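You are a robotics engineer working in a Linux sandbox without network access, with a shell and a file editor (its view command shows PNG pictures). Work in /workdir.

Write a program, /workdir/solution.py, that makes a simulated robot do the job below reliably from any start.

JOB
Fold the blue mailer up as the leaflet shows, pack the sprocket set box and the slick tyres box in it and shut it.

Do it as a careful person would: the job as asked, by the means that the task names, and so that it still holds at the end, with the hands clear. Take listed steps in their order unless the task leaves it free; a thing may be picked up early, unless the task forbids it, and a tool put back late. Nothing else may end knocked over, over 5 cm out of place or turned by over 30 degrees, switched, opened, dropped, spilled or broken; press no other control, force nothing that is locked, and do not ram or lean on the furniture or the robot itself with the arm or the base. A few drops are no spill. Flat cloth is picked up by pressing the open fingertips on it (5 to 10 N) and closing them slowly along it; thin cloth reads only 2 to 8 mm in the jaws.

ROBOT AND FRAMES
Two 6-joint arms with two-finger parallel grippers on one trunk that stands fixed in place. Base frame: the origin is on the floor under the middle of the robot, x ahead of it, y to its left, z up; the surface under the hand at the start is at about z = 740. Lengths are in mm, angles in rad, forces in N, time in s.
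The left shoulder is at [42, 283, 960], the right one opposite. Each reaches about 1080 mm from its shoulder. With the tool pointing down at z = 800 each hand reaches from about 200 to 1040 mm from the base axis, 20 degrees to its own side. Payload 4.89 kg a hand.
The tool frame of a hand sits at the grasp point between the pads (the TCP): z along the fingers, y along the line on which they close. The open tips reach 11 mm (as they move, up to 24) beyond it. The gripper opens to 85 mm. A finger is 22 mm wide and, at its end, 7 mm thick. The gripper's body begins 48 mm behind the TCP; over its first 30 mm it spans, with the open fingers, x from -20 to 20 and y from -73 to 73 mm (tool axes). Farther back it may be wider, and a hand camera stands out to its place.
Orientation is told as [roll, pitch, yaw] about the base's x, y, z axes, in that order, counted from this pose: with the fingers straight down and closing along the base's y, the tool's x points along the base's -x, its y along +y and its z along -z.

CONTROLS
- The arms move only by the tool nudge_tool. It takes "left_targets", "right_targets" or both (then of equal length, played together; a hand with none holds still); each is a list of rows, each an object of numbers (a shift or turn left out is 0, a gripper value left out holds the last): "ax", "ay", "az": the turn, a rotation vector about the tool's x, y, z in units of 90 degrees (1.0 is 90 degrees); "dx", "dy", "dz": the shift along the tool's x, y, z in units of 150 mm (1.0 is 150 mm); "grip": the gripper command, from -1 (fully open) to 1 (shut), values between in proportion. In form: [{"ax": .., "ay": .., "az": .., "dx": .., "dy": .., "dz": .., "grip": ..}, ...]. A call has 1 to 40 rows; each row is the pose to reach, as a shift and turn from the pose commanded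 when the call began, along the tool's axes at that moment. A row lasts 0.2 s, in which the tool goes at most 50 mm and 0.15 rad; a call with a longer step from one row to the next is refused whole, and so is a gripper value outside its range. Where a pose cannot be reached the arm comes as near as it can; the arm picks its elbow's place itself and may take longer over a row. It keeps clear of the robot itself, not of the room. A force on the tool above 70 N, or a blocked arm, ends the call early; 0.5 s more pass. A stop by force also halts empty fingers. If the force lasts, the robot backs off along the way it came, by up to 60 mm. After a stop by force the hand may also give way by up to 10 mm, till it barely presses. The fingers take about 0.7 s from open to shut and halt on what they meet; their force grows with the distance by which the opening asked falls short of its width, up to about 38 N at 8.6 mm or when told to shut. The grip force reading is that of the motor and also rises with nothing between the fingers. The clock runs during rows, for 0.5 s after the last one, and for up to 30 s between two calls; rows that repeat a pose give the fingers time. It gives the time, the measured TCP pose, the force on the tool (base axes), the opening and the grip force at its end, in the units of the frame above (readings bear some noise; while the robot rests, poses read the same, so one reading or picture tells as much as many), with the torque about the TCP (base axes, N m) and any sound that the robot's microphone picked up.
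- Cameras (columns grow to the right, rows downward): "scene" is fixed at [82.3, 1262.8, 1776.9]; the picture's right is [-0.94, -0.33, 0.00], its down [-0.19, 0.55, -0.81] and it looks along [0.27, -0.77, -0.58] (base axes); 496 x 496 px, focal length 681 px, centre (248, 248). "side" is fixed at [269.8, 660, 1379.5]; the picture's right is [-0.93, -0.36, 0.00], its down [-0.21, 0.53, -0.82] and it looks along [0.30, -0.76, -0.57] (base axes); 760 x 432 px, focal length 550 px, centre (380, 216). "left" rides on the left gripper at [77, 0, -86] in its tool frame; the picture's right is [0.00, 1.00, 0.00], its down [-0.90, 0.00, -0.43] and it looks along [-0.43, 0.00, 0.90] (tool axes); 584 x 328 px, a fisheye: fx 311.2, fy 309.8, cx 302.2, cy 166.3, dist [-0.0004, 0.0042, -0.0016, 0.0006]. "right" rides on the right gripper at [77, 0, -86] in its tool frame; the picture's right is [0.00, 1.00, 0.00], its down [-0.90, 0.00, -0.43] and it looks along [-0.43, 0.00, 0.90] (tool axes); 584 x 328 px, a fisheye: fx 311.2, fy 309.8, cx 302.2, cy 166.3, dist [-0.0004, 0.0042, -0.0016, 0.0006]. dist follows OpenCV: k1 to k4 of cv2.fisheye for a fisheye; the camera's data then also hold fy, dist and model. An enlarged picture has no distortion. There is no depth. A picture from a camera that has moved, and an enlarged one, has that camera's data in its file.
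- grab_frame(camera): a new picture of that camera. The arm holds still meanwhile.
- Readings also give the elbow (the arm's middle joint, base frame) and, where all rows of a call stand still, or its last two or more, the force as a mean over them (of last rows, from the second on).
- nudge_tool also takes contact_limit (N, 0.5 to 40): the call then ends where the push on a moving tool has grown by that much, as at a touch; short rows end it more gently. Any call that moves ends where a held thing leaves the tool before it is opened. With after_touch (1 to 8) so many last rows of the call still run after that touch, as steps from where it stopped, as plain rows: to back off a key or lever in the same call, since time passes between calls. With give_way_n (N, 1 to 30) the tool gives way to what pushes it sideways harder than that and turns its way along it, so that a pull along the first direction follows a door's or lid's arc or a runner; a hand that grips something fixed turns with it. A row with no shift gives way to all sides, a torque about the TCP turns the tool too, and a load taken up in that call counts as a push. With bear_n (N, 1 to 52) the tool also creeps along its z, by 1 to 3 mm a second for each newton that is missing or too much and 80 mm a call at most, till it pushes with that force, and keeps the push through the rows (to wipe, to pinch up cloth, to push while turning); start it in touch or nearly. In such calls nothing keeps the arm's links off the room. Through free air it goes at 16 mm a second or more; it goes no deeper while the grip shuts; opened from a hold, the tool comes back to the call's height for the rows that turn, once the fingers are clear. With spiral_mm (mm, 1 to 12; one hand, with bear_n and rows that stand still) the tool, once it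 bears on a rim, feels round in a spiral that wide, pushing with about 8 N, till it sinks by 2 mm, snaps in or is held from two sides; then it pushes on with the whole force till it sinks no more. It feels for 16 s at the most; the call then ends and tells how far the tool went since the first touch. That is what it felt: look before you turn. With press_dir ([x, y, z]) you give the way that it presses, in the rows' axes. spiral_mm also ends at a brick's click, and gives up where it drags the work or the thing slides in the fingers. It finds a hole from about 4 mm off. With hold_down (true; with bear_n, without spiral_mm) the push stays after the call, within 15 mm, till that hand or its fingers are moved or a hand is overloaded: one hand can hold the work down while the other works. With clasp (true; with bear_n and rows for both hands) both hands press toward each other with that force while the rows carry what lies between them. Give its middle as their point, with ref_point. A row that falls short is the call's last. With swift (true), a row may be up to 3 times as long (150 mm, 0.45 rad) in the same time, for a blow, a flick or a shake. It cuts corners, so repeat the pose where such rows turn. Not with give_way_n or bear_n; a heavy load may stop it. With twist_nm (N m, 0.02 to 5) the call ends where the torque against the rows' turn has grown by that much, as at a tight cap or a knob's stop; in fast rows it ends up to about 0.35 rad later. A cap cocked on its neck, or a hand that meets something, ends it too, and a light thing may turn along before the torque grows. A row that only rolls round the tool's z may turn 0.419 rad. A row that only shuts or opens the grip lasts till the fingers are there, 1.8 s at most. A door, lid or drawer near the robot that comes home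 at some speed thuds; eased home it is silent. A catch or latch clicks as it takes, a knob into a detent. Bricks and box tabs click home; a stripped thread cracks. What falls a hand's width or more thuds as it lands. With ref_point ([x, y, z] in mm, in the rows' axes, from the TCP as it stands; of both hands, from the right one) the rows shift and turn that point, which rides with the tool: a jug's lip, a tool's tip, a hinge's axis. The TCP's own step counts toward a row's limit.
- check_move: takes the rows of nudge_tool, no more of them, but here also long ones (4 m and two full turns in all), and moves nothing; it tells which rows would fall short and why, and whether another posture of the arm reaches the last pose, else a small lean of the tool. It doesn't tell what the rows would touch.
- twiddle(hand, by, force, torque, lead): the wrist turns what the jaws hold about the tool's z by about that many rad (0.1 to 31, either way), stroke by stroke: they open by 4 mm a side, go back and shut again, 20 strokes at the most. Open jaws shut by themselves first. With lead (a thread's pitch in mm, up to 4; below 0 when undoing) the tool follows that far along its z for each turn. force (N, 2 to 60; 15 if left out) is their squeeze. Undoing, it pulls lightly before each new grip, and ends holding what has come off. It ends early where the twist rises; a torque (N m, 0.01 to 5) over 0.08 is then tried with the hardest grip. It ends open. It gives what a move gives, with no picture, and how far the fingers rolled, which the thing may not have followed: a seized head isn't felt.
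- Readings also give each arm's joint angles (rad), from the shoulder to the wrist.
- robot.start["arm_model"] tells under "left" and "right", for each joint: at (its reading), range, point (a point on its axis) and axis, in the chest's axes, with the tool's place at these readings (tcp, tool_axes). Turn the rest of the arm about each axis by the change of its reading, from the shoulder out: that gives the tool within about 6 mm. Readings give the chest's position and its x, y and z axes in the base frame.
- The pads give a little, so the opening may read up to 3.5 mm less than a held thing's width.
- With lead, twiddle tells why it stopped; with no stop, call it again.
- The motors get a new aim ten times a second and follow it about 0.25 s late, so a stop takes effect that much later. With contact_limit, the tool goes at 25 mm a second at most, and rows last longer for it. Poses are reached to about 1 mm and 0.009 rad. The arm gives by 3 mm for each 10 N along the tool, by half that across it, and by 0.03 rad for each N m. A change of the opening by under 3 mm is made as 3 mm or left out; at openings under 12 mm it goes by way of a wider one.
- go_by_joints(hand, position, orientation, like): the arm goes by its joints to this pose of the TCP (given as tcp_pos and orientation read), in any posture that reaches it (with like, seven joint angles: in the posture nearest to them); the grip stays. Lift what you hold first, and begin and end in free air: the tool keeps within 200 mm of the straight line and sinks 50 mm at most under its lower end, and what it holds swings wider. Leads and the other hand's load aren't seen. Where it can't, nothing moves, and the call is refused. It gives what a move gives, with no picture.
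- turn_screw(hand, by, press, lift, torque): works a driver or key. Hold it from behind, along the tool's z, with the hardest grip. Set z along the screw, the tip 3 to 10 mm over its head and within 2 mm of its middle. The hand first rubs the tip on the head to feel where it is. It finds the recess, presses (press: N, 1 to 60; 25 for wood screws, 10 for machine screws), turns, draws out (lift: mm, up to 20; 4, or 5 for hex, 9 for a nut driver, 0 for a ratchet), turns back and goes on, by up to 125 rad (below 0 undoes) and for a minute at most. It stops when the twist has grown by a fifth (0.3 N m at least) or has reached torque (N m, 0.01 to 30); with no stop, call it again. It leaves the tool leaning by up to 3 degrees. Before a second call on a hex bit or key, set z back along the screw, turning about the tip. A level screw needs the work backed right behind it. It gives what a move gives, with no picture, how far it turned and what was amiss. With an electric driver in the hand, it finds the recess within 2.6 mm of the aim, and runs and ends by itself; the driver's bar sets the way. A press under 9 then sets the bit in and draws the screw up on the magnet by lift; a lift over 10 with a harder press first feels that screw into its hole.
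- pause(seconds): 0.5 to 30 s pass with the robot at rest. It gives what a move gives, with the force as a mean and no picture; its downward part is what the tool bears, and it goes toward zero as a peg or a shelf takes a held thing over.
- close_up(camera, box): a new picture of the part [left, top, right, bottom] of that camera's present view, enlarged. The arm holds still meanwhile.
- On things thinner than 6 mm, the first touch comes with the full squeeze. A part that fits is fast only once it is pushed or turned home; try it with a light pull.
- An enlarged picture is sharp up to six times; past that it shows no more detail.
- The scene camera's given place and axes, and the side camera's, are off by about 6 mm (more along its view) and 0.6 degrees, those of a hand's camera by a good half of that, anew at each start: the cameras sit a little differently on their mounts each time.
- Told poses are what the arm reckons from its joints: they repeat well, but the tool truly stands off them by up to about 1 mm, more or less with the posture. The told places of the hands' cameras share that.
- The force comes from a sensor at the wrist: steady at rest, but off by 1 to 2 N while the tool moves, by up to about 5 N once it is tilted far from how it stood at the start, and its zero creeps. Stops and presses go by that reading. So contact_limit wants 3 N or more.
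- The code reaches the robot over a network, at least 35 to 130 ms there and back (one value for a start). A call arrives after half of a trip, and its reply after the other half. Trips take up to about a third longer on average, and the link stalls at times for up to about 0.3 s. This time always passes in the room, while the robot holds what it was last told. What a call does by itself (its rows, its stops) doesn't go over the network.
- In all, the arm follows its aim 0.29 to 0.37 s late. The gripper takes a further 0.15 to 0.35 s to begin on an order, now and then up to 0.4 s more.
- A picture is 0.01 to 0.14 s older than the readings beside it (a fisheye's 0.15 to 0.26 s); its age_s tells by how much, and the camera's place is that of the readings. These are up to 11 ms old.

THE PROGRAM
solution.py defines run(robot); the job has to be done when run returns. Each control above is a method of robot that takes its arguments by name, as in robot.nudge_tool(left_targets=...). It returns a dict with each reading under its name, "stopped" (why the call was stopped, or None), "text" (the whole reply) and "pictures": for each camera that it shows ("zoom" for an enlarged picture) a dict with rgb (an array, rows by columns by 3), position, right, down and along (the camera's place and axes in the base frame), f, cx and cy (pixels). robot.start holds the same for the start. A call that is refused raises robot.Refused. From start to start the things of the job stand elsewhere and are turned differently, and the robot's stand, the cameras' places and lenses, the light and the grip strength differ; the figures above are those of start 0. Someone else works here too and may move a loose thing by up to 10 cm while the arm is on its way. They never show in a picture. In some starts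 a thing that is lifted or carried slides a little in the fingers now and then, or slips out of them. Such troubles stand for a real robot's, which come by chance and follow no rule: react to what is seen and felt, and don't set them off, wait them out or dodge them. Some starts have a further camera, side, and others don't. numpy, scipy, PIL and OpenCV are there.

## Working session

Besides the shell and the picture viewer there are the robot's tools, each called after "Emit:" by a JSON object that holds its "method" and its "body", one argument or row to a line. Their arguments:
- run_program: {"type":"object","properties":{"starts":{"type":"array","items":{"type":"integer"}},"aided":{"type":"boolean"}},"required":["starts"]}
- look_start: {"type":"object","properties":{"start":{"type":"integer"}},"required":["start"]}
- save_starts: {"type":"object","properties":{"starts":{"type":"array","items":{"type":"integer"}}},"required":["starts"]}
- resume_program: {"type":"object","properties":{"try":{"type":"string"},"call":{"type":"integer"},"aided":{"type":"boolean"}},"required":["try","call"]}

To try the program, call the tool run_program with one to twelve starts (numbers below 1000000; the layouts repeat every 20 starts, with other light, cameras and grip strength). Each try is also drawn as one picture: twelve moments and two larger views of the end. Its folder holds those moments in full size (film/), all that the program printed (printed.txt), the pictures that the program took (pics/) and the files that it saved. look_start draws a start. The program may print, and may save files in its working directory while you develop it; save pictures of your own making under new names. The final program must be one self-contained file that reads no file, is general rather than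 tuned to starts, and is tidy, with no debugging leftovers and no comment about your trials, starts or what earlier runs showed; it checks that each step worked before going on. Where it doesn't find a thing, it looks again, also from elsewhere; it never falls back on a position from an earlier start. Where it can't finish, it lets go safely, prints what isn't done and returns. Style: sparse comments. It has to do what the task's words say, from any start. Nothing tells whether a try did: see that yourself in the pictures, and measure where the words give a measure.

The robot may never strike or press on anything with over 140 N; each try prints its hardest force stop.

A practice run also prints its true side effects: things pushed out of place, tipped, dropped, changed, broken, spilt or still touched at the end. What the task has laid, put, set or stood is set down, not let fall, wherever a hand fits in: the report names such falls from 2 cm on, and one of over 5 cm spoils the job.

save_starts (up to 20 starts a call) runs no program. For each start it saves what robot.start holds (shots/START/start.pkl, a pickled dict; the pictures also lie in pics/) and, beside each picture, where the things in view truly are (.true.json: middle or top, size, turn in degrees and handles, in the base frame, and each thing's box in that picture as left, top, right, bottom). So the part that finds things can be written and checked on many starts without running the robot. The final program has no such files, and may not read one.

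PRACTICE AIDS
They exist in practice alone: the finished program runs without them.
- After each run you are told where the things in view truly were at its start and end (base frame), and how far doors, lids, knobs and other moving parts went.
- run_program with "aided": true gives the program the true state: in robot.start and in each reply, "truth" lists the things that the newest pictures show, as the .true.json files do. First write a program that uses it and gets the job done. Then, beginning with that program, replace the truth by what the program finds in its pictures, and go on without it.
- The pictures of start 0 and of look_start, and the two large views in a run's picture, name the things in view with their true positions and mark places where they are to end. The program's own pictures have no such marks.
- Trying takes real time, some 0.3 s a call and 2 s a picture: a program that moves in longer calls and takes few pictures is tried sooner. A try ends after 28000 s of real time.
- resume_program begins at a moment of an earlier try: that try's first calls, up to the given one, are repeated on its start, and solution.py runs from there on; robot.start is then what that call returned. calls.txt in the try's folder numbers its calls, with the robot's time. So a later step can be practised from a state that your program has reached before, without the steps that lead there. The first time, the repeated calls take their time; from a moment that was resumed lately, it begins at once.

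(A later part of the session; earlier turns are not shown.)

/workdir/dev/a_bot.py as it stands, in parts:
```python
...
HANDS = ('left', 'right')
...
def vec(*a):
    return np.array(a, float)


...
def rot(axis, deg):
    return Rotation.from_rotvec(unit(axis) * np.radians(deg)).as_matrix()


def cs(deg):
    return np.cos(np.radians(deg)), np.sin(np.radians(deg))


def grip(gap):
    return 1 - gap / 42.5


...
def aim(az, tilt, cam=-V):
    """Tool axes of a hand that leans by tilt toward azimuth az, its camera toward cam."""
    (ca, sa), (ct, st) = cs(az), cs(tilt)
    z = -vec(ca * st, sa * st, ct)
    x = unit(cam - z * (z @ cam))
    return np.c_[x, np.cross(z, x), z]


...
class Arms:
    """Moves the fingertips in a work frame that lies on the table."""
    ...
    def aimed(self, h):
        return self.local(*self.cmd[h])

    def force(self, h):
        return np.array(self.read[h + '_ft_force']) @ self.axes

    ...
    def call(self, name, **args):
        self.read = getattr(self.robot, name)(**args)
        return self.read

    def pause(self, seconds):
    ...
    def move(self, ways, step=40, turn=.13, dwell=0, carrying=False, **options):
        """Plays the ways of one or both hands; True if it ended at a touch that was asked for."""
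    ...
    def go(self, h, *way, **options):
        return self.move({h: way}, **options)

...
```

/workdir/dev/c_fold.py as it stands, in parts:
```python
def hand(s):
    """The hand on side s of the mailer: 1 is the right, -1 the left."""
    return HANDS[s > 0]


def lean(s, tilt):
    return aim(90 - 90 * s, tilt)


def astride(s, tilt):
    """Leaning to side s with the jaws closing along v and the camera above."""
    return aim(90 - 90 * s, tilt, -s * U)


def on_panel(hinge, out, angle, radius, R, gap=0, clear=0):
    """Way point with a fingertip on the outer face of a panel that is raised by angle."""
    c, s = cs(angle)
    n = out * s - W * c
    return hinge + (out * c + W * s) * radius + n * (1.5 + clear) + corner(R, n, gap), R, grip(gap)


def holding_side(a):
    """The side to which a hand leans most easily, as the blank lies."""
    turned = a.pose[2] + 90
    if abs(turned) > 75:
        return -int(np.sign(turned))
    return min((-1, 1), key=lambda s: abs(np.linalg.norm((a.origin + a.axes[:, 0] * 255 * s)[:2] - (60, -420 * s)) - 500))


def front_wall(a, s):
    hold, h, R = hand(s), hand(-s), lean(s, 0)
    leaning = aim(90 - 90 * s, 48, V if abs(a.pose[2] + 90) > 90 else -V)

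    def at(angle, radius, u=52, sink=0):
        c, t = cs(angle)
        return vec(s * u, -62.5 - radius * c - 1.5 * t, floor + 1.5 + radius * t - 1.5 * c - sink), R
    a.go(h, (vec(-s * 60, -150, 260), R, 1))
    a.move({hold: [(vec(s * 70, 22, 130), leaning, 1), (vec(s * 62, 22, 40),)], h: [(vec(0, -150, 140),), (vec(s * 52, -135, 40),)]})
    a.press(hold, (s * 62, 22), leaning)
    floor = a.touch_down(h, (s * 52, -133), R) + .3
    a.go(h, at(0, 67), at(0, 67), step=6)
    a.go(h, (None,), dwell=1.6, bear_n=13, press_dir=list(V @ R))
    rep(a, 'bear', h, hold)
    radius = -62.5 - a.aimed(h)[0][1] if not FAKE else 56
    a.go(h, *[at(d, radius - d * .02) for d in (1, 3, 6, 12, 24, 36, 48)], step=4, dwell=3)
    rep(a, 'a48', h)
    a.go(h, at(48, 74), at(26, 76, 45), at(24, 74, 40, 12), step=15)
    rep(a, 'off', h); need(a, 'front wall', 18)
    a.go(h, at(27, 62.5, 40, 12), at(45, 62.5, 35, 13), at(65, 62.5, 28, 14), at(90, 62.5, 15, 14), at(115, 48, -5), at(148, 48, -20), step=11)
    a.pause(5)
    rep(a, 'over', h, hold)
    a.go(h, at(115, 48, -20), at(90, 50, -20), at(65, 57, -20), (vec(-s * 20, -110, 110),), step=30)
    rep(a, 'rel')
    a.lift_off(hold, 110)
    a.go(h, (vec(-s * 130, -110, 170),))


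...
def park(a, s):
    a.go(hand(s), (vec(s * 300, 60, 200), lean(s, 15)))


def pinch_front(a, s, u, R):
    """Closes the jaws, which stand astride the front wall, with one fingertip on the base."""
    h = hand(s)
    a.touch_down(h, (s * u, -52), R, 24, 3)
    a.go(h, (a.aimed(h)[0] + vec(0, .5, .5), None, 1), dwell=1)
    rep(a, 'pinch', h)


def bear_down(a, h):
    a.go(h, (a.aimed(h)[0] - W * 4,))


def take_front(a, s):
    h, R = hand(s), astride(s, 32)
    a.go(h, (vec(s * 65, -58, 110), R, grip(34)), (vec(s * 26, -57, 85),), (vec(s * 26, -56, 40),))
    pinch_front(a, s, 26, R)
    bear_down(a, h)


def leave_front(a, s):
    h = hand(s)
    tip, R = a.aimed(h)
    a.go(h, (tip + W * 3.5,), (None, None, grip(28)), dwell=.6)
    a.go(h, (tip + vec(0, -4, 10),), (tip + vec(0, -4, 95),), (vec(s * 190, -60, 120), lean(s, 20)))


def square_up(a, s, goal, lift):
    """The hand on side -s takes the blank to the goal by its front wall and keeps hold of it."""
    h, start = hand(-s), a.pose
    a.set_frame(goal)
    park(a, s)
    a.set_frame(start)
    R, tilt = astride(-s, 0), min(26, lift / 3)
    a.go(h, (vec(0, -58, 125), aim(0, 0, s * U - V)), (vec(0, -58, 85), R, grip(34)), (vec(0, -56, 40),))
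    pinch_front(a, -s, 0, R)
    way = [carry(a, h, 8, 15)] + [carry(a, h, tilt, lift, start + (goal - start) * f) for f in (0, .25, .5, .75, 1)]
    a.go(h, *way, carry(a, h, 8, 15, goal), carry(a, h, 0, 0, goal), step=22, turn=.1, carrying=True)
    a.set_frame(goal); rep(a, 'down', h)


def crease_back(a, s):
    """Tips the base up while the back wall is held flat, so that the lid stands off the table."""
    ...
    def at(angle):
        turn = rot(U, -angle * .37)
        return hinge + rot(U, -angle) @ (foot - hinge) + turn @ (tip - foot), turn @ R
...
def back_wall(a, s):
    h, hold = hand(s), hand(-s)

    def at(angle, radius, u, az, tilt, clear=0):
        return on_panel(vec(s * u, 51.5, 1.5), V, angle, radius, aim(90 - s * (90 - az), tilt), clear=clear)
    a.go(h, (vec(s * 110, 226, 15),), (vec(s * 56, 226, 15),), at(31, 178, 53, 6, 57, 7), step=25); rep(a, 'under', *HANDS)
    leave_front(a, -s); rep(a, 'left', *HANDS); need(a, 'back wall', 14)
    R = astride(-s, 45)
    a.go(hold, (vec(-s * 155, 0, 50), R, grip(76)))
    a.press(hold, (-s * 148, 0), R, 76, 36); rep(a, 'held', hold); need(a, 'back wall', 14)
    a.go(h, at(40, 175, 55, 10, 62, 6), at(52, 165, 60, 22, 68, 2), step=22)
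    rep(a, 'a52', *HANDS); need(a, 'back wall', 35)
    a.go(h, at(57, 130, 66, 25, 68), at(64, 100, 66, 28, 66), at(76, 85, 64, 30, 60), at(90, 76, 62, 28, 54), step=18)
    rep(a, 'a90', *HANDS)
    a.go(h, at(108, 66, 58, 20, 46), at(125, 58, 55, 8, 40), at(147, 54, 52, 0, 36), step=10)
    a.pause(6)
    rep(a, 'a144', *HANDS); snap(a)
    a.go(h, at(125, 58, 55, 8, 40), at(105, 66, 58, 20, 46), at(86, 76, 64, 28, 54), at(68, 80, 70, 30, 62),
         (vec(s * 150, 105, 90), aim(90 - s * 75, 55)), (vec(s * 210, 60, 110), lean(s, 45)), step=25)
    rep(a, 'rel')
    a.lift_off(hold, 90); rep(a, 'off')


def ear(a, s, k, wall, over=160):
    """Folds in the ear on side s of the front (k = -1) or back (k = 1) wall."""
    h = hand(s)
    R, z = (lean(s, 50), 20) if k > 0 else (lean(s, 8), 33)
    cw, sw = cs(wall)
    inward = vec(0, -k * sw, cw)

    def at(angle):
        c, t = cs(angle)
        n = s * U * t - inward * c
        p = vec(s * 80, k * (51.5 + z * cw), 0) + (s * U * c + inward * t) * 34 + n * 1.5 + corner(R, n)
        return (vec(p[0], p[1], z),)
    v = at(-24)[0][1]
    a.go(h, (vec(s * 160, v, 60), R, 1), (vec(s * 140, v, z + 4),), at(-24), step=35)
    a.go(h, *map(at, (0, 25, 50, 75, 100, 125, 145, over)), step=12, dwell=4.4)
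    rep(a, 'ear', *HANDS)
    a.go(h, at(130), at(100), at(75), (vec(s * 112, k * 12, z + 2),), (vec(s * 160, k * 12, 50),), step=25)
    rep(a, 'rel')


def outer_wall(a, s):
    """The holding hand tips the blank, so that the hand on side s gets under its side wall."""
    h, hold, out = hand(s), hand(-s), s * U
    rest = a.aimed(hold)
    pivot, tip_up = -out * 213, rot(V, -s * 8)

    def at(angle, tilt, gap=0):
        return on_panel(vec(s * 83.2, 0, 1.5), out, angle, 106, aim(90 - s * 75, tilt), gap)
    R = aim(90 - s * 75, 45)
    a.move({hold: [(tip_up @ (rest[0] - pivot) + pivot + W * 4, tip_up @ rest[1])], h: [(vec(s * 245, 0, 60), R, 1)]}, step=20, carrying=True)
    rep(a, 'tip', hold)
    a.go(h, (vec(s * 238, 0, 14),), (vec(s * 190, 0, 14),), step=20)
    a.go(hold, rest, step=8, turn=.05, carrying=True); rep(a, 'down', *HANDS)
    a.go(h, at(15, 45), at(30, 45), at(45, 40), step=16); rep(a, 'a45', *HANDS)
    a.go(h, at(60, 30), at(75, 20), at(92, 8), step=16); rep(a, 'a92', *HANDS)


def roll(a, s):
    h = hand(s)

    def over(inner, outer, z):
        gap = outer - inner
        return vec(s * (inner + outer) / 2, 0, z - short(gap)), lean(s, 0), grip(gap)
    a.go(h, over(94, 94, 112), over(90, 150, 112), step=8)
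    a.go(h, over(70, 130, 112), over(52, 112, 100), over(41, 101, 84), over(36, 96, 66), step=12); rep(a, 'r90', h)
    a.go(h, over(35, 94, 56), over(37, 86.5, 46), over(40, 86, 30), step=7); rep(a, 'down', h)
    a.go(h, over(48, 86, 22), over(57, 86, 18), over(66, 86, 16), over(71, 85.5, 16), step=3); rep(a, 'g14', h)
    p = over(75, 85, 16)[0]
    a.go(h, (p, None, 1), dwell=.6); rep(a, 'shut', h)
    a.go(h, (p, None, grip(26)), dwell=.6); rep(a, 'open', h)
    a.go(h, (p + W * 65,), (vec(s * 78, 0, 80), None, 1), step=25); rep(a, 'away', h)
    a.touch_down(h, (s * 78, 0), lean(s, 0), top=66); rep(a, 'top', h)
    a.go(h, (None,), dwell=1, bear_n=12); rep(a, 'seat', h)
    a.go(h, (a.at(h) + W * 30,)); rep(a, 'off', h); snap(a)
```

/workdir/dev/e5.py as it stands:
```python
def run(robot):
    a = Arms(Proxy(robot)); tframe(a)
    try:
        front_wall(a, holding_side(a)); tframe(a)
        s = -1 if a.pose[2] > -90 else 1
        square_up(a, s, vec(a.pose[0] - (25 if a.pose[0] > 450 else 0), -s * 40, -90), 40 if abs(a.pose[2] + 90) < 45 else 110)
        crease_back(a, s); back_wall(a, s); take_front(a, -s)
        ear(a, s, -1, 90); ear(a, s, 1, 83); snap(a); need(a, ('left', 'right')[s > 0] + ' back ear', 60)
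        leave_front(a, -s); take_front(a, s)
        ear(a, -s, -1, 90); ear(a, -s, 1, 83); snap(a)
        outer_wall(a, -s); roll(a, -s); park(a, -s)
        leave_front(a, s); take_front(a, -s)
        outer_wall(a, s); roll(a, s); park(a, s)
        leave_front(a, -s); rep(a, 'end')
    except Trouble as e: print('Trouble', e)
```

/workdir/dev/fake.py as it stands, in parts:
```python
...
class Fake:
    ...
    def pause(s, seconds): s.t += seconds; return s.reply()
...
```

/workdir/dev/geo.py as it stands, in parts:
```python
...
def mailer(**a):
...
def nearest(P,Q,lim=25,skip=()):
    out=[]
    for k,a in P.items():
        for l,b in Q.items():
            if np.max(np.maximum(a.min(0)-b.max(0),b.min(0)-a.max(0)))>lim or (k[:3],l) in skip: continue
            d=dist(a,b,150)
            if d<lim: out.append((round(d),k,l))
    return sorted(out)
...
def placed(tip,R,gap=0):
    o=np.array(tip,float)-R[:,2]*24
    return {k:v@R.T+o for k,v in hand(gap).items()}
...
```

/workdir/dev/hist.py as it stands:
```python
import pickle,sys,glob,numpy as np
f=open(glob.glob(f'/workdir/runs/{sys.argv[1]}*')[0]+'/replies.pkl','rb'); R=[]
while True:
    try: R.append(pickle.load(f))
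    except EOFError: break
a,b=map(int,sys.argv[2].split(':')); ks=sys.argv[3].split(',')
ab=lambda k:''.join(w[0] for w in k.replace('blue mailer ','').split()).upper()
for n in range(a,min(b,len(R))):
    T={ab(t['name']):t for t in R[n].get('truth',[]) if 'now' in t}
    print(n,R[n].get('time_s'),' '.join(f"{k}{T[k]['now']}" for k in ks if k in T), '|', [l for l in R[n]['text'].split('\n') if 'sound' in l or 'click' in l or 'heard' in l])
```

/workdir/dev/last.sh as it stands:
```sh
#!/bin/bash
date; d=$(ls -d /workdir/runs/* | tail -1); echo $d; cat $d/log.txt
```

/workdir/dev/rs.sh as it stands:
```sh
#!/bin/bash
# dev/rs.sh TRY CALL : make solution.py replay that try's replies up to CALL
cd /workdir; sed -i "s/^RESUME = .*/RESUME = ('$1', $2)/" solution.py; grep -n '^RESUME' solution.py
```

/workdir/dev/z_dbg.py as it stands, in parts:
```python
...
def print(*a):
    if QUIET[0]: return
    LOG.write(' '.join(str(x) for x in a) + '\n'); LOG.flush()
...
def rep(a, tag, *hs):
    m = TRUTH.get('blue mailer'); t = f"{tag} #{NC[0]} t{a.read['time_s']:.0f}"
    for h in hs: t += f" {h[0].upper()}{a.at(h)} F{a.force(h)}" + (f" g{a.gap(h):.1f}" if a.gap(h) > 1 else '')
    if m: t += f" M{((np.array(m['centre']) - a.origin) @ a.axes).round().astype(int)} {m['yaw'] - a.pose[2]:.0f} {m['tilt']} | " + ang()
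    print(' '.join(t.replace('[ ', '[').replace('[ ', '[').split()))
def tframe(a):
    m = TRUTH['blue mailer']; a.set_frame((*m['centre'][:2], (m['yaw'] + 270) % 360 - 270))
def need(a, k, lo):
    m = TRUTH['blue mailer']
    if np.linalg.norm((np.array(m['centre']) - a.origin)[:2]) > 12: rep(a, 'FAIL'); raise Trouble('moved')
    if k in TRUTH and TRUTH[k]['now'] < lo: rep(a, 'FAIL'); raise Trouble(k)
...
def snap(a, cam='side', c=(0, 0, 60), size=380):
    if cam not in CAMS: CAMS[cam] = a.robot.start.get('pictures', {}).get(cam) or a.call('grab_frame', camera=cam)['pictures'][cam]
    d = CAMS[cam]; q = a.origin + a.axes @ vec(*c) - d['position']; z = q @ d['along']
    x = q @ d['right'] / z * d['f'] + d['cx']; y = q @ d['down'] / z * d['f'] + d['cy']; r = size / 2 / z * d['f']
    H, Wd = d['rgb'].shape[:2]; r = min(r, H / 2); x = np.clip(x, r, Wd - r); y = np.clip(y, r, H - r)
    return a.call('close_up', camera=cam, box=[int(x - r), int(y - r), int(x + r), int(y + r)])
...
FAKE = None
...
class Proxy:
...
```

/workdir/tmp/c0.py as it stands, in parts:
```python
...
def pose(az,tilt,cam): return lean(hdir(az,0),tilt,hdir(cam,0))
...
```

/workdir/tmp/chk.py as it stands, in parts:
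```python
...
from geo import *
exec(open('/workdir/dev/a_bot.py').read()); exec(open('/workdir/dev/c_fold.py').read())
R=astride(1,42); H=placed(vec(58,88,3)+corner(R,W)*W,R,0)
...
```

View /workdir/tmp/sheet.png

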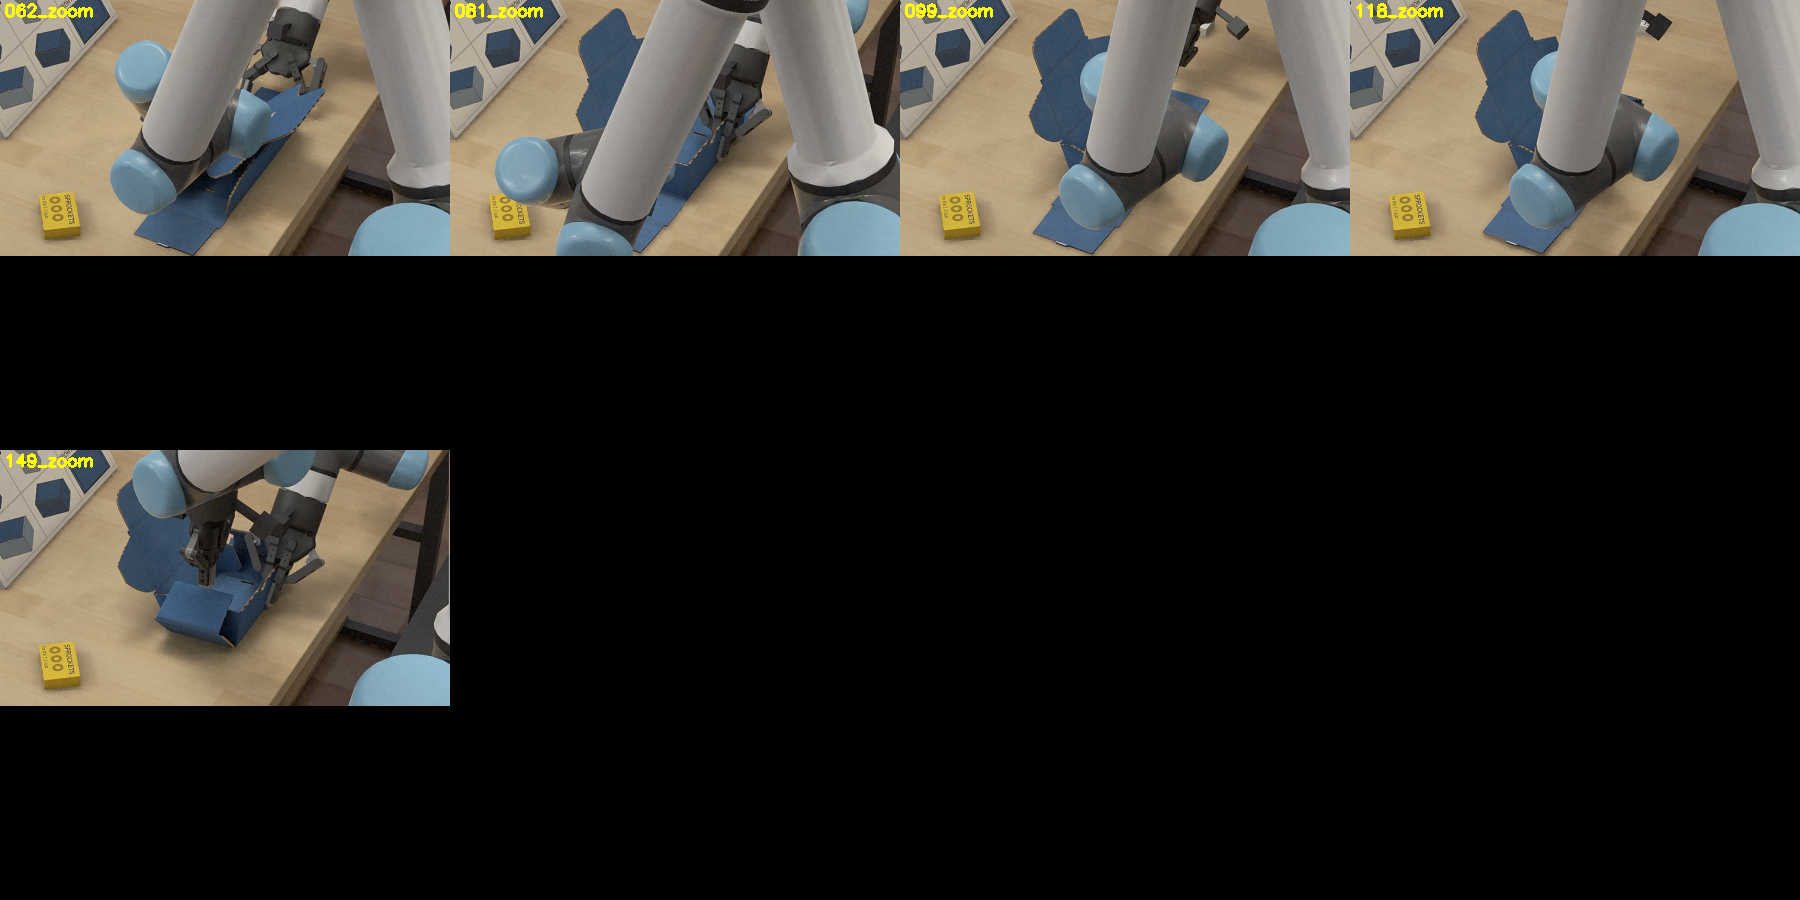

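```bash
cd /workdir
python3 - <<'E'
s=open('dev/c_fold.py').read()
s=s.replace("""    rep(a, 'a144', *HANDS); snap(a)
""","""    rep(a, 'a144', *HANDS)
    for d in (153, 158, 163, 168, 173):
        a.go(h, at(d, 54, 52, 0, 36), step=4); rep(a, f'a{d}', *HANDS)
        if not FAKE and (TRUTH['back wall']['now'] > 153 or a.force(h)[2] > 30): break
    a.pause(5); rep(a, 'held', *HANDS); snap(a)
""")
s=s.replace("""    h, R = hand(s), astride(s, 32)
    a.go(h, (vec(s * 65, -58, 110), R, grip(34)), (vec(s * 26, -57, 85),), (vec(s * 26, -56, 40),))
    pinch_front(a, s, 26, R)""","""    h, R = hand(s), aim(90 - 90 * s, 20, s * U)
    a.go(h, (vec(s * 110, -70, 130), lean(s, 20), grip(34)), (vec(s * 45, -58, 100), R), (vec(s * 28, -57, 80),), (vec(s * 20, -56, 40),))
    pinch_front(a, s, 20, R)""")
s=s.replace("a.go(h, (a.aimed(h)[0] - W * 4,))","a.go(h, (a.aimed(h)[0] - W * 2.5,))")
s=s.replace("(lean(s, 8), 33)","(lean(s, 20), 33)")
s=s.replace("""    v = at(-24)[0][1]
    a.go(h, (vec(s * 160, v, 60), R, 1), (vec(s * 140, v, z + 4),), at(-24), step=35)
    a.go(h, *map(at, (0, 25,""","""    v = at(-42)[0][1]
    a.go(h, (vec(s * 160, v, 60), R, 1), (vec(s * 140, v, z + 4),), at(-42), step=35)
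    a.go(h, *map(at, (-20, 0, 25,""")
s=s.replace("pivot, tip_up = -out * 213, rot(V, -s * 8)","pivot, tip_up = -out * 213 - V * 52, rot(V, -s * 9) @ rot(U, 7)")
s=s.replace("""    a.go(h, (vec(s * 238, 0, 14),), (vec(s * 190, 0, 14),), step=20)
""","""    a.go(h, (vec(s * 238, 0, 13),), (vec(s * 194, 0, 13),), step=20); rep(a, 'in', h)
""")
open('dev/c_fold.py','w').write(s)
s=open('dev/e5.py').read()
s=s.replace("ear(a, s, 1, 83); snap(a);","ear(a, s, 1, 87);").replace("ear(a, -s, 1, 83); snap(a)","ear(a, -s, 1, 87)")
s=s.replace("roll(a, -s); park(a, -s)","roll(a, -s); need(a, ('left', 'right')[s < 0] + ' outer wall', 80); park(a, -s)")
s=s.replace("take_front(a, -s)\n        ear","take_front(a, -s); need(a, 'back wall', 70)\n        ear")
open('dev/e5.py','w').write(s)
E
dev/mk.sh dev/a_bot.py dev/z_dbg.py dev/c_fold.py dev/e5.py && python3 dev/fake.py 12 13 14; dev/rs.sh 027_start13 42
```

```text
built
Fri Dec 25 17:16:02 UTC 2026
== 12 t282 ear: lJ0.11(q3); ear: lE13(drv+/sproc); pinch: lJ0.22(q3); ear: rJ0.22(q3); tip: lJ0.24(q3); in: rE10(cou-/slick); r90: LR27(plug/cou+); down: LR25(plug/cou+); g14: LR26(plug/cou+); pinch: lJ0.25(q3); r90: LR27(cou-/plug); down: LR25(cou-/plug); g14: LR26(cou-/plug)
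== 13 t278 ear: lJ0.2(q3); r90: LR27(plug/cou+); down: LR25(plug/cou+); g14: LR26(plug/cou+); r90: LR27(cou-/plug); down: LR25(cou-/plug); g14: LR26(cou-/plug)
== 14 t277 ear: rE9(drv-/slick); rel: rE15(drv-/slick); r90: LR27(cou-/plug); down: LR25(cou-/plug); g14: LR26(cou-/plug); in: rE9(cou-/slick); r90: LR27(plug/cou+); down: LR25(plug/cou+); g14: LR26(plug/cou+)
218:RESUME = ('027_start13', 42)
```

Emit:
{"method": "resume_program", "body": {
  "try": "027_start13",
  "call": 42,
  "aided": true
}}

```text
start 13: the program crashed; ended at 242 s after 50 calls; force stops 0; side effects: spares mailer is still touched; spares mailer front is still touched; picture: runs/028_start13/film.png
truly, at the start (base frame, mm): blue mailer middle [451.0, -15.0, 741.0], turned -83.0 degrees; sprocket set box middle [577.0, 275.0, 749.0], turned 129.0 degrees; blue mailer inside top [455.0, -14.0, 743.0], turned -83.0 degrees; slick tyres box middle [509.0, -392.0, 749.0], turned 1.0 degrees; blue mailer right inner wall middle [474.0, -197.0, 741.0], turned to -0.0 degrees (shut 90.0, open 0.0); blue mailer right wall top middle [469.0, -163.0, 741.0], turned to -0.0 degrees (shut 90.0, open 0.0); blue mailer right back ear middle [544.0, -106.0, 741.0], turned to 0.0 degrees (shut 90.0, open 0.0); blue mailer left lid wing middle [602.0, 100.0, 741.0], turned to 0.0 degrees (shut 90.0, open 0.0); blue mailer right outer wall middle [465.0, -129.0, 741.0], turned to -0.0 degrees (shut 90.0, open 0.0); blue mailer right lid wing middle [626.0, -88.0, 741.0], turned to 0.0 degrees (shut 90.0, open 0.0); blue mailer left back ear middle [519.0, 97.0, 741.0], turned to 0.0 degrees (shut 90.0, open 0.0); blue mailer right front ear middle [383.0, -127.0, 741.0],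 turned to -0.0 degrees (shut 90.0, open 0.0); blue mailer tuck flap middle [691.0, 16.0, 741.0], turned to -0.0 degrees (shut 90.0, open 0.0); blue mailer left inner wall middle [428.0, 168.0, 741.0], turned to -0.0 degrees (shut 90.0, open 0.0); blue mailer left wall top middle [432.0, 134.0, 741.0], turned to -0.0 degrees (shut 90.0, open 0.0); blue mailer lid middle [614.0, 6.0, 741.0], turned to -0.0 degrees (shut 90.0, open 0.0)
truly, at the end (base frame, mm): blue mailer middle [427.0, 38.0, 742.0], turned -90.0 degrees; sprocket set box middle [577.0, 275.0, 749.0], turned 129.0 degrees; blue mailer inside top [431.0, 38.0, 743.0], turned -90.0 degrees; slick tyres box middle [509.0, -392.0, 749.0], turned 1.0 degrees; blue mailer front wall middle [375.0, 37.0, 773.0], turned to 89.4 degrees (shut 90.0, open 0.0); blue mailer right inner wall middle [427.0, -59.0, 812.0], turned to 64.7 degrees (shut 90.0, open 0.0); blue mailer left front ear middle [398.0, 117.0, 772.0], turned to 92.3 degrees (shut 90.0, open 0.0); blue mailer right lid wing middle [501.0, -57.0, 852.0], turned to 0.3 degrees (shut 90.0, open 0.0); blue mailer right wall top middle [427.0, -86.0, 794.0], turned to 36.0 degrees (shut 90.0, open 0.0); blue mailer right back ear middle [462.0, -43.0, 775.0], turned to 88.5 degrees (shut 90.0, open 0.0); blue mailer right front ear middle [398.0, -42.0, 772.0], turned to 89.8 degrees (shut 90.0, open 0.0); blue mailer right outer wall middle [427.0, -66.0, 766.0], turned to 51.0 degrees (shut 90.0, open 0.0); blue mailer left back ear middle [462.0, 120.0, 775.0], turned to 84.3 degrees (shut 90.0, open 0.0); blue mailer left outer wall middle [427.0, 153.0, 742.0], turned to 0.5 degrees (shut 90.0, open 0.0); blue mailer lid middle [501.0, 38.0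, 852.0], turned to -0.6 degrees (shut 90.0, open 0.0); blue mailer back wall middle [485.0, 38.0, 773.0], turned to 78.9 degrees (shut 90.0, open 0.0)
truly, parts that move: blue mailer right inner wall turns from 90 (shut) to 0 (open) degrees: -0 at the start, -0 to 118 on the way, 64.7 at the end; blue mailer right wall top turns from 90 (shut) to 0 (open) degrees: -0 at the start, -1.3 to 69.6 on the way, 36 at the end; blue mailer right back ear turns from 90 (shut) to 0 (open) degrees: 0 at the start, -48.5 to 153.7 on the way, 88.5 at the end; blue mailer left lid wing turns from 90 (shut) to 0 (open) degrees: 0 at the start, 0 to 1.4 on the way, 0.4 at the end; blue mailer right outer wall turns from 90 (shut) to 0 (open) degrees: -0 at the start, -10.2 to 90.4 on the way, 51 at the end; blue mailer right lid wing turns from 90 (shut) to 0 (open) degrees: 0 at the start, 0 to 0.3 on the way, 0.3 at the end; blue mailer left back ear turns from 90 (shut) to 0 (open) degrees: 0 at the start, -42.6 to 146.7 on the way, 84.3 at the end; blue mailer right front ear turns from 90 (shut) to 0 (open) degrees: -0 at the start, -0.3 to 157 on the way, 89.8 at the end
Traceback (most recent call last):
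  File "solution.py", line 455, in run
    outer_wall(a, -s); roll(a, -s); need(a, ('left', 'right')[s < 0] + ' outer wall', 80); park(a, -s)
                                    ~~~~^^^^^^^^^^^^^^^^^^^^^^^^^^^^^^^^^^^^^^^^^^^^^^^^^
  File "solution.py", line 206, in need
    if k in TRUTH and TRUTH[k]['now'] < lo: rep(a, 'FAIL'); raise Trouble(k)
                                            ~~~^^^^^^^^^^^
  File "solution.py", line 197, in rep
    m = TRUTH.get('blue mailer'); t = f"{tag} #{NC[0]} t{a.read['time_s']:.0f}"
                                                         ~~~~~~^^^^^^^^^^
KeyError: 'time_s'
```

```bash
cd /workdir && dev/last.sh
```

```text
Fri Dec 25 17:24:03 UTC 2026
/workdir/runs/028_start13
a144 #42 t110 L[-45.9 16.8 37.8] F[-2. 2.8 6.4] R[140.5 0.8 1.8] F[-1.4 -0.9 33.2] g79.5 M[3 -6 1] 0 0 | BW140 L1 LBE-8 LOW0 RBE-8
a153 #43 t111 L[-45.7 14.9 35.9] F[-1.8 5.4 11.4] R[140.5 0.8 1.8] F[-1.8 -0.5 34.4] g79.5 M[3 -6 1] 0 0 | BW143 LBE-12 RBE-12
a158 #44 t112 L[-45.9 13.2 33.3] F[-1.7 5.1 17.5] R[140.6 0.8 1.8] F[-1.4 -0.7 34.1] g79.5 M[3 -6 1] 0 0 | BW146 LBE-18 RBE-18
a163 #45 t113 L[-45.7 11.7 31.3] F[-0.9 4.8 23.7] R[140.6 0.8 1.8] F[-1.1 -1.5 33.4] g79.5 M[3 -6 1] 0 0 | BW148 LBE-26 RBE-26
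a168 #46 t114 L[-45.9 10.6 29.1] F[-0.9 5.3 30.2] R[140.5 0.7 1.7] F[-2.9 -0.4 36.2] g80.0 M[3 -6 1] 0 0 | BW151 L-0 LBE-34 RBE-34
held #47 t120 L[-45.4 10.8 28.1] F[-0.8 5.6 28.3] R[140.5 0.6 1.7] F[-2.8 -1.2 35.6] g80.0 M[3 -6 1] 0 0 | LBE-43 RBE-48
rel #49 t125 M[3 -6 2] 0 0 | FW75 BW89 LBE-21 RBE-23
   ! 50 ['stopped in row 4 (right hand): the held thing left the tool; the commanded pose is now the measured one']
off #51 t127 M[3 -6 2] 0 0 |
pinch #55 t140 R[19.5 -51.2 27.4] F[1.1 -0.4 8.1] g2.9 M[3 0 2] 0 0 | FW90 BW79
ear #58 t152 L[-54.8 -29.7 32.2] F[-0.2 1.6 0.7] R[19.4 -51.3 26.5] F[1.7 -1.9 16.3] g2.9 M[3 -1 2] 0 0 | LFE160
rel #59 t155 M[3 0 1] 0 0 | LFE92
ear #61 t166 L[-52.8 25.8 19.1] F[-0.4 -0.1 1.6] R[19.3 -50.5 26.2] F[2.1 -1.4 14.7] g2.9 M[3 1 1] 0 0 | LBE147
rel #62 t168 M[2 0 1] 0 0 | LBE84
pinch #68 t185 L[-19.6 -53.5 6.9] F[-0. -0.2 3.8] g2.9 M[2 -2 1] 0 0 |
ear #71 t197 L[-19.4 -53.8 6.4] F[0.6 0.6 3.1] g2.9 R[55.8 -27.4 31.8] F[1.3 0.3 0.1] M[2 -2 2] 0 0 | RFE157
rel #72 t199 M[2 -2 2] 0 0 | RFE91
ear #74 t210 L[-19.5 -53.4 6.3] F[-2. -1.4 14.7] g3.2 R[53.5 27.9 17.5] F[2.4 -0.5 1.1] M[2 -2 2] 0 0 | BW76 RBE154
rel #75 t213 M[2 -2 1] 0 0 | RBE88
tip #76 t215 L[-22.1 -54.3 38.3] F[-0.1 0.2 0.5] g2.9 M[1 -3 30] 0 12 | FW74 LOW4 LWT2
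in #77 t217 R[196.3 0.6 12. ] F[9.9 2.5 2.1] M[-2 -3 29] 0 11 | LOW2 ROW-10 RWT13 RIW13
down #78 t218 L[-19.3 -53.5 6.3] F[-1. 0.7 2.9] g2.9 R[194.4 -0.8 10.8] F[2.9 -0.3 -0.2] M[2 -2 2] 0 0 | FW89 LOW1 ROW12 RWT8 RIW8
a45 #79 t220 L[-19.2 -54. 6.2] F[-0.6 1. 1.9] g2.9 R[165. 1.4 68.8] F[1.8 0.5 0.1] M[2 -2 2] 0 0 | ROW42
a92 #80 t222 L[-19.3 -53.9 6.1] F[-2. -3. 15.4] g2.9 R[88.5 0.6 105.5] F[0.8 -0.1 -0.6] M[2 -2 2] 0 0 | RBE90 ROW90 RWT5 RIW4
r90 #82 t226 R[66.1 0.2 59.8] F[1. -0.3 1.3] g60.8 M[2 -2 1] 0 0 | BW77 RBE92 RWT49 RIW46
down #83 t229 R[63.2 -1. 26.7] F[0.2 -0.6 1.8] g46.4 M[2 -2 1] 0 0 | RBE96 RWT70 RIW66
g14 #84 t231 R[78.4 -0.4 15.5] F[0.3 0.2 2.3] g16.8 M[2 -2 2] 0 0 | RBE90 RWT64 RIW107
shut #85 t233 R[81.3 -0.2 15.2] F[4.1 -1. 3.9] g9.1 M[2 -3 1] 0 0 | BW78 RWT62 RIW118
open #86 t235 R[81.2 -0.4 15.3] F[-0.9 -0.9 0. ] g26.4 M[3 -2 2] 0 0 | RWT54 RIW114
away #87 t237 R[78.2 0.3 78.2] F[0.7 -1.5 0. ] M[2 -2 2] 0 0 | RBE88 ROW52 RWT38 RIW70
top #89 t239 R[77.9 -0.1 69.4] F[-0.3 -0.6 0.6] M[2 -2 2] 0 0 | ROW51 RWT41 RIW77
seat #90 t241 R[77.1 0.1 68.6] F[-0.8 -5.1 12.6] M[2 -2 1] 0 0 | RBE91
off #91 t242 R[77.8 -1.5 97.5] F[0.2 -1. -1.1] M[2 -2 2] 0 0 | BW79 RBE88 RWT36 RIW65
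```

```bash
cd /workdir && python3 dev/hist.py 028 46:64 BW,L,LBE,FW; python3 dev/hist.py 028 79:92 BW,RBE,RFE,ROW,RWT,RIW; python3 dev/hist.py 027 12:22 FW
```

```text
46 114.3 BW151.1 L-0.5 LBE-33.5 | []
47 119.9 BW151.5 L-0.3 LBE-42.6 | []
48 None BW151.5 L-0.3 LBE-42.6 | []
49 124.8 BW89.3 LBE-20.8 FW74.6 | []
50 126.1 BW89.2 L-0.2 LBE-20.8 | []
51 127.3 BW89.2 L-0.2 LBE-20.8 | []
52 133.8 BW81.9 L-0.9 FW63.8 | []
53 135.5 BW80.8 L-0.7 FW53.7 | []
54 136.5 BW80.8 L-0.7 FW52.5 | []
55 139.7 BW78.7 L-0.8 FW90.1 | []
56 140.6 BW78.7 L-0.7 FW90.1 | []
57 143.0 BW78.7 L-0.7 LBE-20.8 FW90.0 | []
58 152.5 BW78.7 L-0.7 LBE-20.8 FW90.0 | []
59 154.8 BW78.7 LBE-20.8 FW90.0 | []
60 157.4 BW79.2 LBE-15.7 FW89.9 | []
61 165.9 BW79.4 L-0.7 LBE146.7 FW89.7 | []
62 168.5 BW79.3 LBE84.5 FW89.7 | []
63 170.6 BW79.3 LBE84.5 FW82.5 | []
79 220.2 BW76.7 RBE88.4 RFE90.5 ROW42.2 RWT7.6 RIW6.7 | []
80 222.2 BW76.7 RBE89.9 RFE90.5 ROW90.3 RWT5.1 RIW4.3 | []
81 224.2 BW76.7 RBE89.5 RFE90.5 ROW89.9 RWT5.6 RIW5.1 | []
82 226.5 BW76.9 RBE91.5 RFE90.5 ROW90.4 RWT49.3 RIW46.5 | []
83 228.7 BW77.3 RBE95.9 RFE90.8 ROW90.4 RWT69.6 RIW65.7 | []
84 231.0 BW77.4 RBE89.8 RFE90.5 ROW89.6 RWT64.2 RIW107.3 | []
85 232.6 BW77.9 RBE89.9 RFE89.8 ROW90.3 RWT61.7 RIW118.0 | []
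86 234.9 BW78.4 RBE89.4 RFE89.8 ROW89.8 RWT54.1 RIW114.4 | []
87 237.2 BW78.5 RBE88.0 RFE89.8 ROW52.0 RWT38.0 RIW70.2 | []
88 238.1 BW78.6 RBE88.0 RFE89.8 ROW51.1 RWT39.7 RIW74.0 | []
89 239.4 BW78.6 RBE88.5 RFE89.8 ROW50.8 RWT40.7 RIW76.6 | []
90 241.3 BW78.7 RBE90.9 RFE89.8 ROW51.5 RWT40.7 RIW76.8 | []
91 242.3 BW78.9 RBE88.5 RFE89.8 ROW51.0 RWT36.0 RIW64.7 | []
12 29.0 FW140.5 | []
13 34.6 FW141.7 | []
14 36.5 FW82.3 | []
15 38.7 FW82.2 | []
16 40.3 FW82.2 | []
17 42.6 FW82.2 | []
18 47.0 FW82.2 | []
19 48.6 FW82.2 | []
20 50.1 FW82.2 | []
21 52.4 FW90.1 | []
```

```bash
cd /workdir
python3 - <<'E'
s=open('dev/a_bot.py').read()
s=s.replace("""        self.read = getattr(self.robot, name)(**args)
        return self.read
""","""        reply = getattr(self.robot, name)(**args)
        if 'time_s' in reply:
            self.read = reply
        return reply
""")
open('dev/a_bot.py','w').write(s)
s=open('dev/c_fold.py').read()
s=s.replace("vec(s * 70, 22, 130)","vec(s * 70, 28, 130)").replace("vec(s * 62, 22, 40)","vec(s * 62, 28, 40)").replace("(s * 62, 22), leaning","(s * 62, 28), leaning")
s=s.replace("""at(115, 48, -5), at(148, 48, -20), step=11)
    a.pause(5)
    rep(a, 'over', h, hold)
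    a.go(h, at(115, 48, -20),""","""at(115, 52, -5), at(148, 54, -20), step=11)
    a.go(h, (None,), dwell=5.6, bear_n=30)
    rep(a, 'over', h, hold)
    a.go(h, at(148, 54, -20), at(115, 52, -20),""")
i=s.index("    a.go(h, at(108, 66, 58, 20, 46), at(125"); j=s.index("    a.go(h, at(125, 58, 55, 8, 40), at(105")
s=s[:i]+"""    a.go(h, at(108, 66, 58, 20, 46), at(125, 58, 55, 8, 40), at(153, 54, 52, 0, 36), step=10)
    a.pause(5)
    rep(a, 'over', *HANDS)
"""+s[j:]
s=s.replace("rot(U, -angle * .37)","rot(U, -angle * .42)")
s=s.replace("""def square_up(""","""def take_lid(a, s):
    h, R = hand(s), astride(s, 50)
    tip = vec(s * 54, 51.5, 122)
    a.go(h, (tip + vec(s * 150, -20, 60), lean(s, 35), -1), (tip + vec(s * 85, 32, 60), R), (tip + vec(0, 32, 0),)); rep(a, 'astride', h)
    a.go(h, (tip + V * 8, None, grip(16)), step=6, dwell=.4)
    a.go(h, (tip, None, 1), step=4, dwell=1); rep(a, 'lid', h)
    bear_down(a, h); rep(a, 'borne', h)


def leave_lid(a, s):
    h = hand(s)
    tip = a.aimed(h)[0]
    a.go(h, (tip + W * 2.5,), (tip + vec(0, 10, 2.5), None, grip(70)), dwell=.6)
    a.go(h, (tip + vec(s * 90, 10, 60),), (tip + vec(s * 160, -20, 60), lean(s, 30)))


def square_up(""")
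i=s.index("def outer_wall"); j=s.index("def roll")
s=s[:i]+'''def outer_wall(a, s):
    """The holding hand tips the blank, so that the hand on side s gets under its side wall."""
    h, hold, out = hand(s), hand(-s), s * U
    rest = a.aimed(hold)
    pivot, tip_up = -out * 213, rot(V, -s * 8)

    def at(angle, tilt, spin):
        c, t = cs(spin)
        return on_panel(vec(s * 83.2, 0, 1.5), out, angle, 108, aim(90 - s * 85, tilt, -V * t - out * c))
    R = at(0, 55, 0)[1]
    a.move({hold: [(tip_up @ (rest[0] - pivot) + pivot + W * 3, tip_up @ rest[1])], h: [(vec(s * 250, 0, 70), R, 1)]}, step=25, carrying=True)
    rep(a, 'tip', hold)
    a.go(h, (vec(s * 240, 0, 14),), (vec(s * 196, 0, 14),), step=20); rep(a, 'in', h)
    a.go(hold, rest, step=8, turn=.05, carrying=True); rep(a, 'down', *HANDS)
    a.go(h, at(18, 55, 0), at(32, 55, 0), at(45, 48, 0), step=16); rep(a, 'a45', *HANDS)
    a.go(h, at(60, 36, 25), at(75, 22, 60), at(92, 8, 90), step=16); rep(a, 'a92', *HANDS)


'''+s[j:]
s=s.replace("a.go(h, over(70, 130, 112), over(52, 112, 100), over(41","a.go(h, over(70, 130, 112), over(52, 112, 98), step=10, dwell=1); rep(a, 'r45', h)\n    a.go(h, over(41")
s=s.replace("over(36, 96, 66), step=12); rep(a, 'r90', h)","over(36, 96, 66), step=8, dwell=1); rep(a, 'r90', h)")
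s=s.replace("over(40, 86, 30), step=7); rep","over(40, 86, 30), step=7, dwell=2); rep")
s=s.replace("a.go(h, (None,), dwell=1, bear_n=12)","a.go(h, (None,), dwell=2, bear_n=22)")
open('dev/c_fold.py','w').write(s)
open('dev/e5.py','w').write('''def run(robot):
    a = Arms(Proxy(robot)); tframe(a)
    try:
        front_wall(a, holding_side(a)); tframe(a)
        s = -1 if a.pose[2] > -90 else 1
        square_up(a, s, vec(a.pose[0] - (25 if a.pose[0] > 450 else 0), -s * 40, -90), 40 if abs(a.pose[2] + 90) < 45 else 110)
        crease_back(a, s); back_wall(a, s); take_front(a, -s); need(a, 'back wall', 60)
        ear(a, s, -1, 90); ear(a, s, 1, 75); need(a, ('left', 'right')[s > 0] + ' back ear', 60)
        leave_front(a, -s); take_front(a, s)
        ear(a, -s, -1, 90); ear(a, -s, 1, 75)
        leave_front(a, s); rep(a, 'ears'); take_lid(a, s); snap(a)
        outer_wall(a, -s); roll(a, -s); need(a, ('left', 'right')[s < 0] + ' outer wall', 80); park(a, -s)
        leave_lid(a, s); rep(a, 'free'); take_lid(a, -s)
        outer_wall(a, s); roll(a, s); park(a, s)
        leave_lid(a, -s); rep(a, 'end')
    except Trouble as e: print('Trouble', e)
''')
E
dev/mk.sh dev/a_bot.py dev/z_dbg.py dev/c_fold.py dev/e5.py && python3 dev/fake.py 12 13 14 17
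cat > tmp/chk.py <<'E'
import sys; sys.path.insert(0,'/workdir/dev')
from geo import *
exec(open('/workdir/dev/a_bot.py').read()); exec(open('/workdir/dev/c_fold.py').read())
R=astride(1,50)
for bw in (66,72,80):
  for tip in ((139,83,182),(96,83,152),(54,83.5,122)): print(bw,tip,nearest(placed(tip,R,85),mailer(FW=88,BW=bw,RBE=88,RFE=90),12)[:2])
print(nearest({k:v for k,v in placed((54,51.5,122),R,3).items() if k[:3]!='pad'},mailer(FW=88,BW=90,RBE=88,RFE=90),12)[:4])
print(nearest(placed((62,28,7),lean(1,48),0),{k:v for k,v in mailer(FW=151,RFE=-45).items() if k in('FW','RFE')},22)[:4])
for ang,tilt,spin in ((18,55,0),(32,55,0),(45,48,0),(60,36,25),(75,22,60),(92,8,90)):
    c,t=cs(spin); p,R,_=on_panel(vec(83.2,0,1.5),U,ang,108,aim(5,tilt,-V*t-U*c))
    print(ang,nearest({k:v for k,v in placed(p,R).items() if k[:3]!='pad'},mailer(FW=88,BW=90,RBE=88,RFE=90,ROW=ang-4,RWT=6,RIW=6),12)[:2])
E
python3 tmp/chk.py
```

```text
built
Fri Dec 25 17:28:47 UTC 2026
== 12 t305 ear: lJ0.11(q3); ear: lE13(drv+/sproc); pinch: lJ0.22(q3); ear: rJ0.22(q3); ears: lJ0.25(q3); in: lE13(cou-/sproc)
== 13 t302 ear: lJ0.2(q3)
== 14 t301 ear: rE9(drv-/slick); rel: rE13(cou-/slick); in: rE8(cou+/slick)
== 17 t309 ear: lJ0.25(q3); ear: lE8(drv+/sproc); rel: lE10(drv+/sproc)
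66 (139, 83, 182) []
66 (96, 83, 152) []
66 (54, 83.5, 122) [(7, 'pad+', 'L'), (7, 'pad+', 'TF')]
72 (139, 83, 182) []
72 (96, 83, 152) []
72 (54, 83.5, 122) []
80 (139, 83, 182) []
80 (96, 83, 152) []
80 (54, 83.5, 122) []
[(2, 'fol+', 'RLW'), (2, 'fol-', 'RLW'), (2, 'spr+', 'RLW'), (2, 'spr-', 'RLW')]
[(10, 'spr+', 'FW'), (10, 'spr+', 'RFE'), (13, 'pad+', 'FW'), (13, 'spr-', 'RFE')]
18 [(4, 'fol+', 'RIW'), (4, 'fol-', 'RIW')]
32 [(7, 'fol-', 'RIW'), (8, 'fol+', 'RIW')]
45 [(9, 'fol-', 'RIW'), (10, 'fol+', 'RIW')]
60 [(10, 'fol+', 'RIW')]
75 [(10, 'fol+', 'RIW')]
92 [(10, 'fol+', 'RIW')]
```

Emit:
{"method": "run_program", "body": {
  "starts": [13],
  "aided": true
}}

```text
start 13: the program ran to its end; ended at 257 s after 94 calls; force stops 0; side effects: spares mailer lid is still touched; spares mailer right side is still touched; spares mailer right inner is still touched; spares mailer right dust is still touched; picture: runs/029_start13/film.png
truly, at the start (base frame, mm): blue mailer middle [451.0, -15.0, 741.0], turned -83.0 degrees; sprocket set box middle [577.0, 275.0, 749.0], turned 129.0 degrees; blue mailer inside top [455.0, -14.0, 743.0], turned -83.0 degrees; slick tyres box middle [509.0, -392.0, 749.0], turned 1.0 degrees; blue mailer right inner wall middle [474.0, -197.0, 741.0], turned to -0.0 degrees (shut 90.0, open 0.0); blue mailer right wall top middle [469.0, -163.0, 741.0], turned to -0.0 degrees (shut 90.0, open 0.0); blue mailer right back ear middle [544.0, -106.0, 741.0], turned to 0.0 degrees (shut 90.0, open 0.0); blue mailer left lid wing middle [602.0, 100.0, 741.0], turned to 0.0 degrees (shut 90.0, open 0.0); blue mailer right outer wall middle [465.0, -129.0, 741.0], turned to -0.0 degrees (shut 90.0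, open 0.0); blue mailer right lid wing middle [626.0, -88.0, 741.0], turned to 0.0 degrees (shut 90.0, open 0.0); blue mailer left back ear middle [519.0, 97.0, 741.0], turned to 0.0 degrees (shut 90.0, open 0.0); blue mailer right front ear middle [383.0, -127.0, 741.0], turned to -0.0 degrees (shut 90.0, open 0.0); blue mailer tuck flap middle [691.0, 16.0, 741.0], turned to -0.0 degrees (shut 90.0, open 0.0); blue mailer left inner wall middle [428.0, 168.0, 741.0], turned to -0.0 degrees (shut 90.0, open 0.0); blue mailer left wall top middle [432.0, 134.0, 741.0], turned to -0.0 degrees (shut 90.0, open 0.0); blue mailer lid middle [614.0, 6.0, 741.0], turned to -0.0 degrees (shut 90.0, open 0.0)
truly, at the end (base frame, mm): blue mailer middle [398.0, 31.0, 765.0], turned -89.0 degrees; sprocket set box middle [577.0, 275.0, 749.0], turned 129.0 degrees; blue mailer inside top [402.0, 31.0, 767.0], turned -89.0 degrees; slick tyres box middle [509.0, -392.0, 749.0], turned 1.0 degrees; blue mailer right wall top middle [401.0, -35.0, 845.0], turned to 55.8 degrees (shut 90.0, open 0.0); blue mailer right back ear middle [447.0, -40.0, 816.0], turned to 89.3 degrees (shut 90.0, open 0.0); blue mailer right inner wall middle [400.0, -34.0, 815.0], turned to 116.7 degrees (shut 90.0, open 0.0); blue mailer right outer wall middle [400.0, -45.0, 813.0], turned to 89.8 degrees (shut 90.0, open 0.0); blue mailer left lid wing middle [482.0, 146.0, 847.0], turned to -0.8 degrees (shut 90.0, open 0.0); blue mailer right lid wing middle [462.0, -14.0, 880.0], turned to 100.4 degrees (shut 90.0, open 0.0); blue mailer lid middle [483.0, 53.0, 866.0], turned to 29.4 degrees (shut 90.0, open 0.0); blue mailer tuck flap middle [485.0, 68.0, 942.0], turned to 1.2 degrees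 (shut 90.0, open 0.0); blue mailer back wall middle [466.0, 37.0, 791.0], turned to 60.2 degrees (shut 90.0, open 0.0); blue mailer left back ear middle [444.0, 118.0, 785.0], turned to 88.4 degrees (shut 90.0, open 0.0); blue mailer right front ear middle [325.0, -56.0, 811.0], turned to -53.5 degrees (shut 90.0, open 0.0); blue mailer front wall middle [341.0, 36.0, 797.0], turned to 79.4 degrees (shut 90.0, open 0.0)
truly, parts that move: blue mailer right inner wall turns from 90 (shut) to 0 (open) degrees: -0 at the start, -0 to 121.3 on the way, 116.7 at the end; blue mailer right wall top turns from 90 (shut) to 0 (open) degrees: -0 at the start, -1.3 to 81.7 on the way, 55.8 at the end; blue mailer right back ear turns from 90 (shut) to 0 (open) degrees: 0 at the start, -19.6 to 160.6 on the way, 89.3 at the end; blue mailer left lid wing turns from 90 (shut) to 0 (open) degrees: 0 at the start, -3.5 to 1.5 on the way, -0.8 at the end; blue mailer right outer wall turns from 90 (shut) to 0 (open) degrees: -0 at the start, -0 to 90.2 on the way, 89.8 at the end; blue mailer right lid wing turns from 90 (shut) to 0 (open) degrees: 0 at the start, 0 to 129.8 on the way, 100.4 at the end; blue mailer left back ear turns from 90 (shut) to 0 (open) degrees: 0 at the start, -19.6 to 153.9 on the way, 88.4 at the end; blue mailer right front ear turns from 90 (shut) to 0 (open) degrees: -0 at the start, -81.4 to -0 on the way, -53.5 at the end
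```

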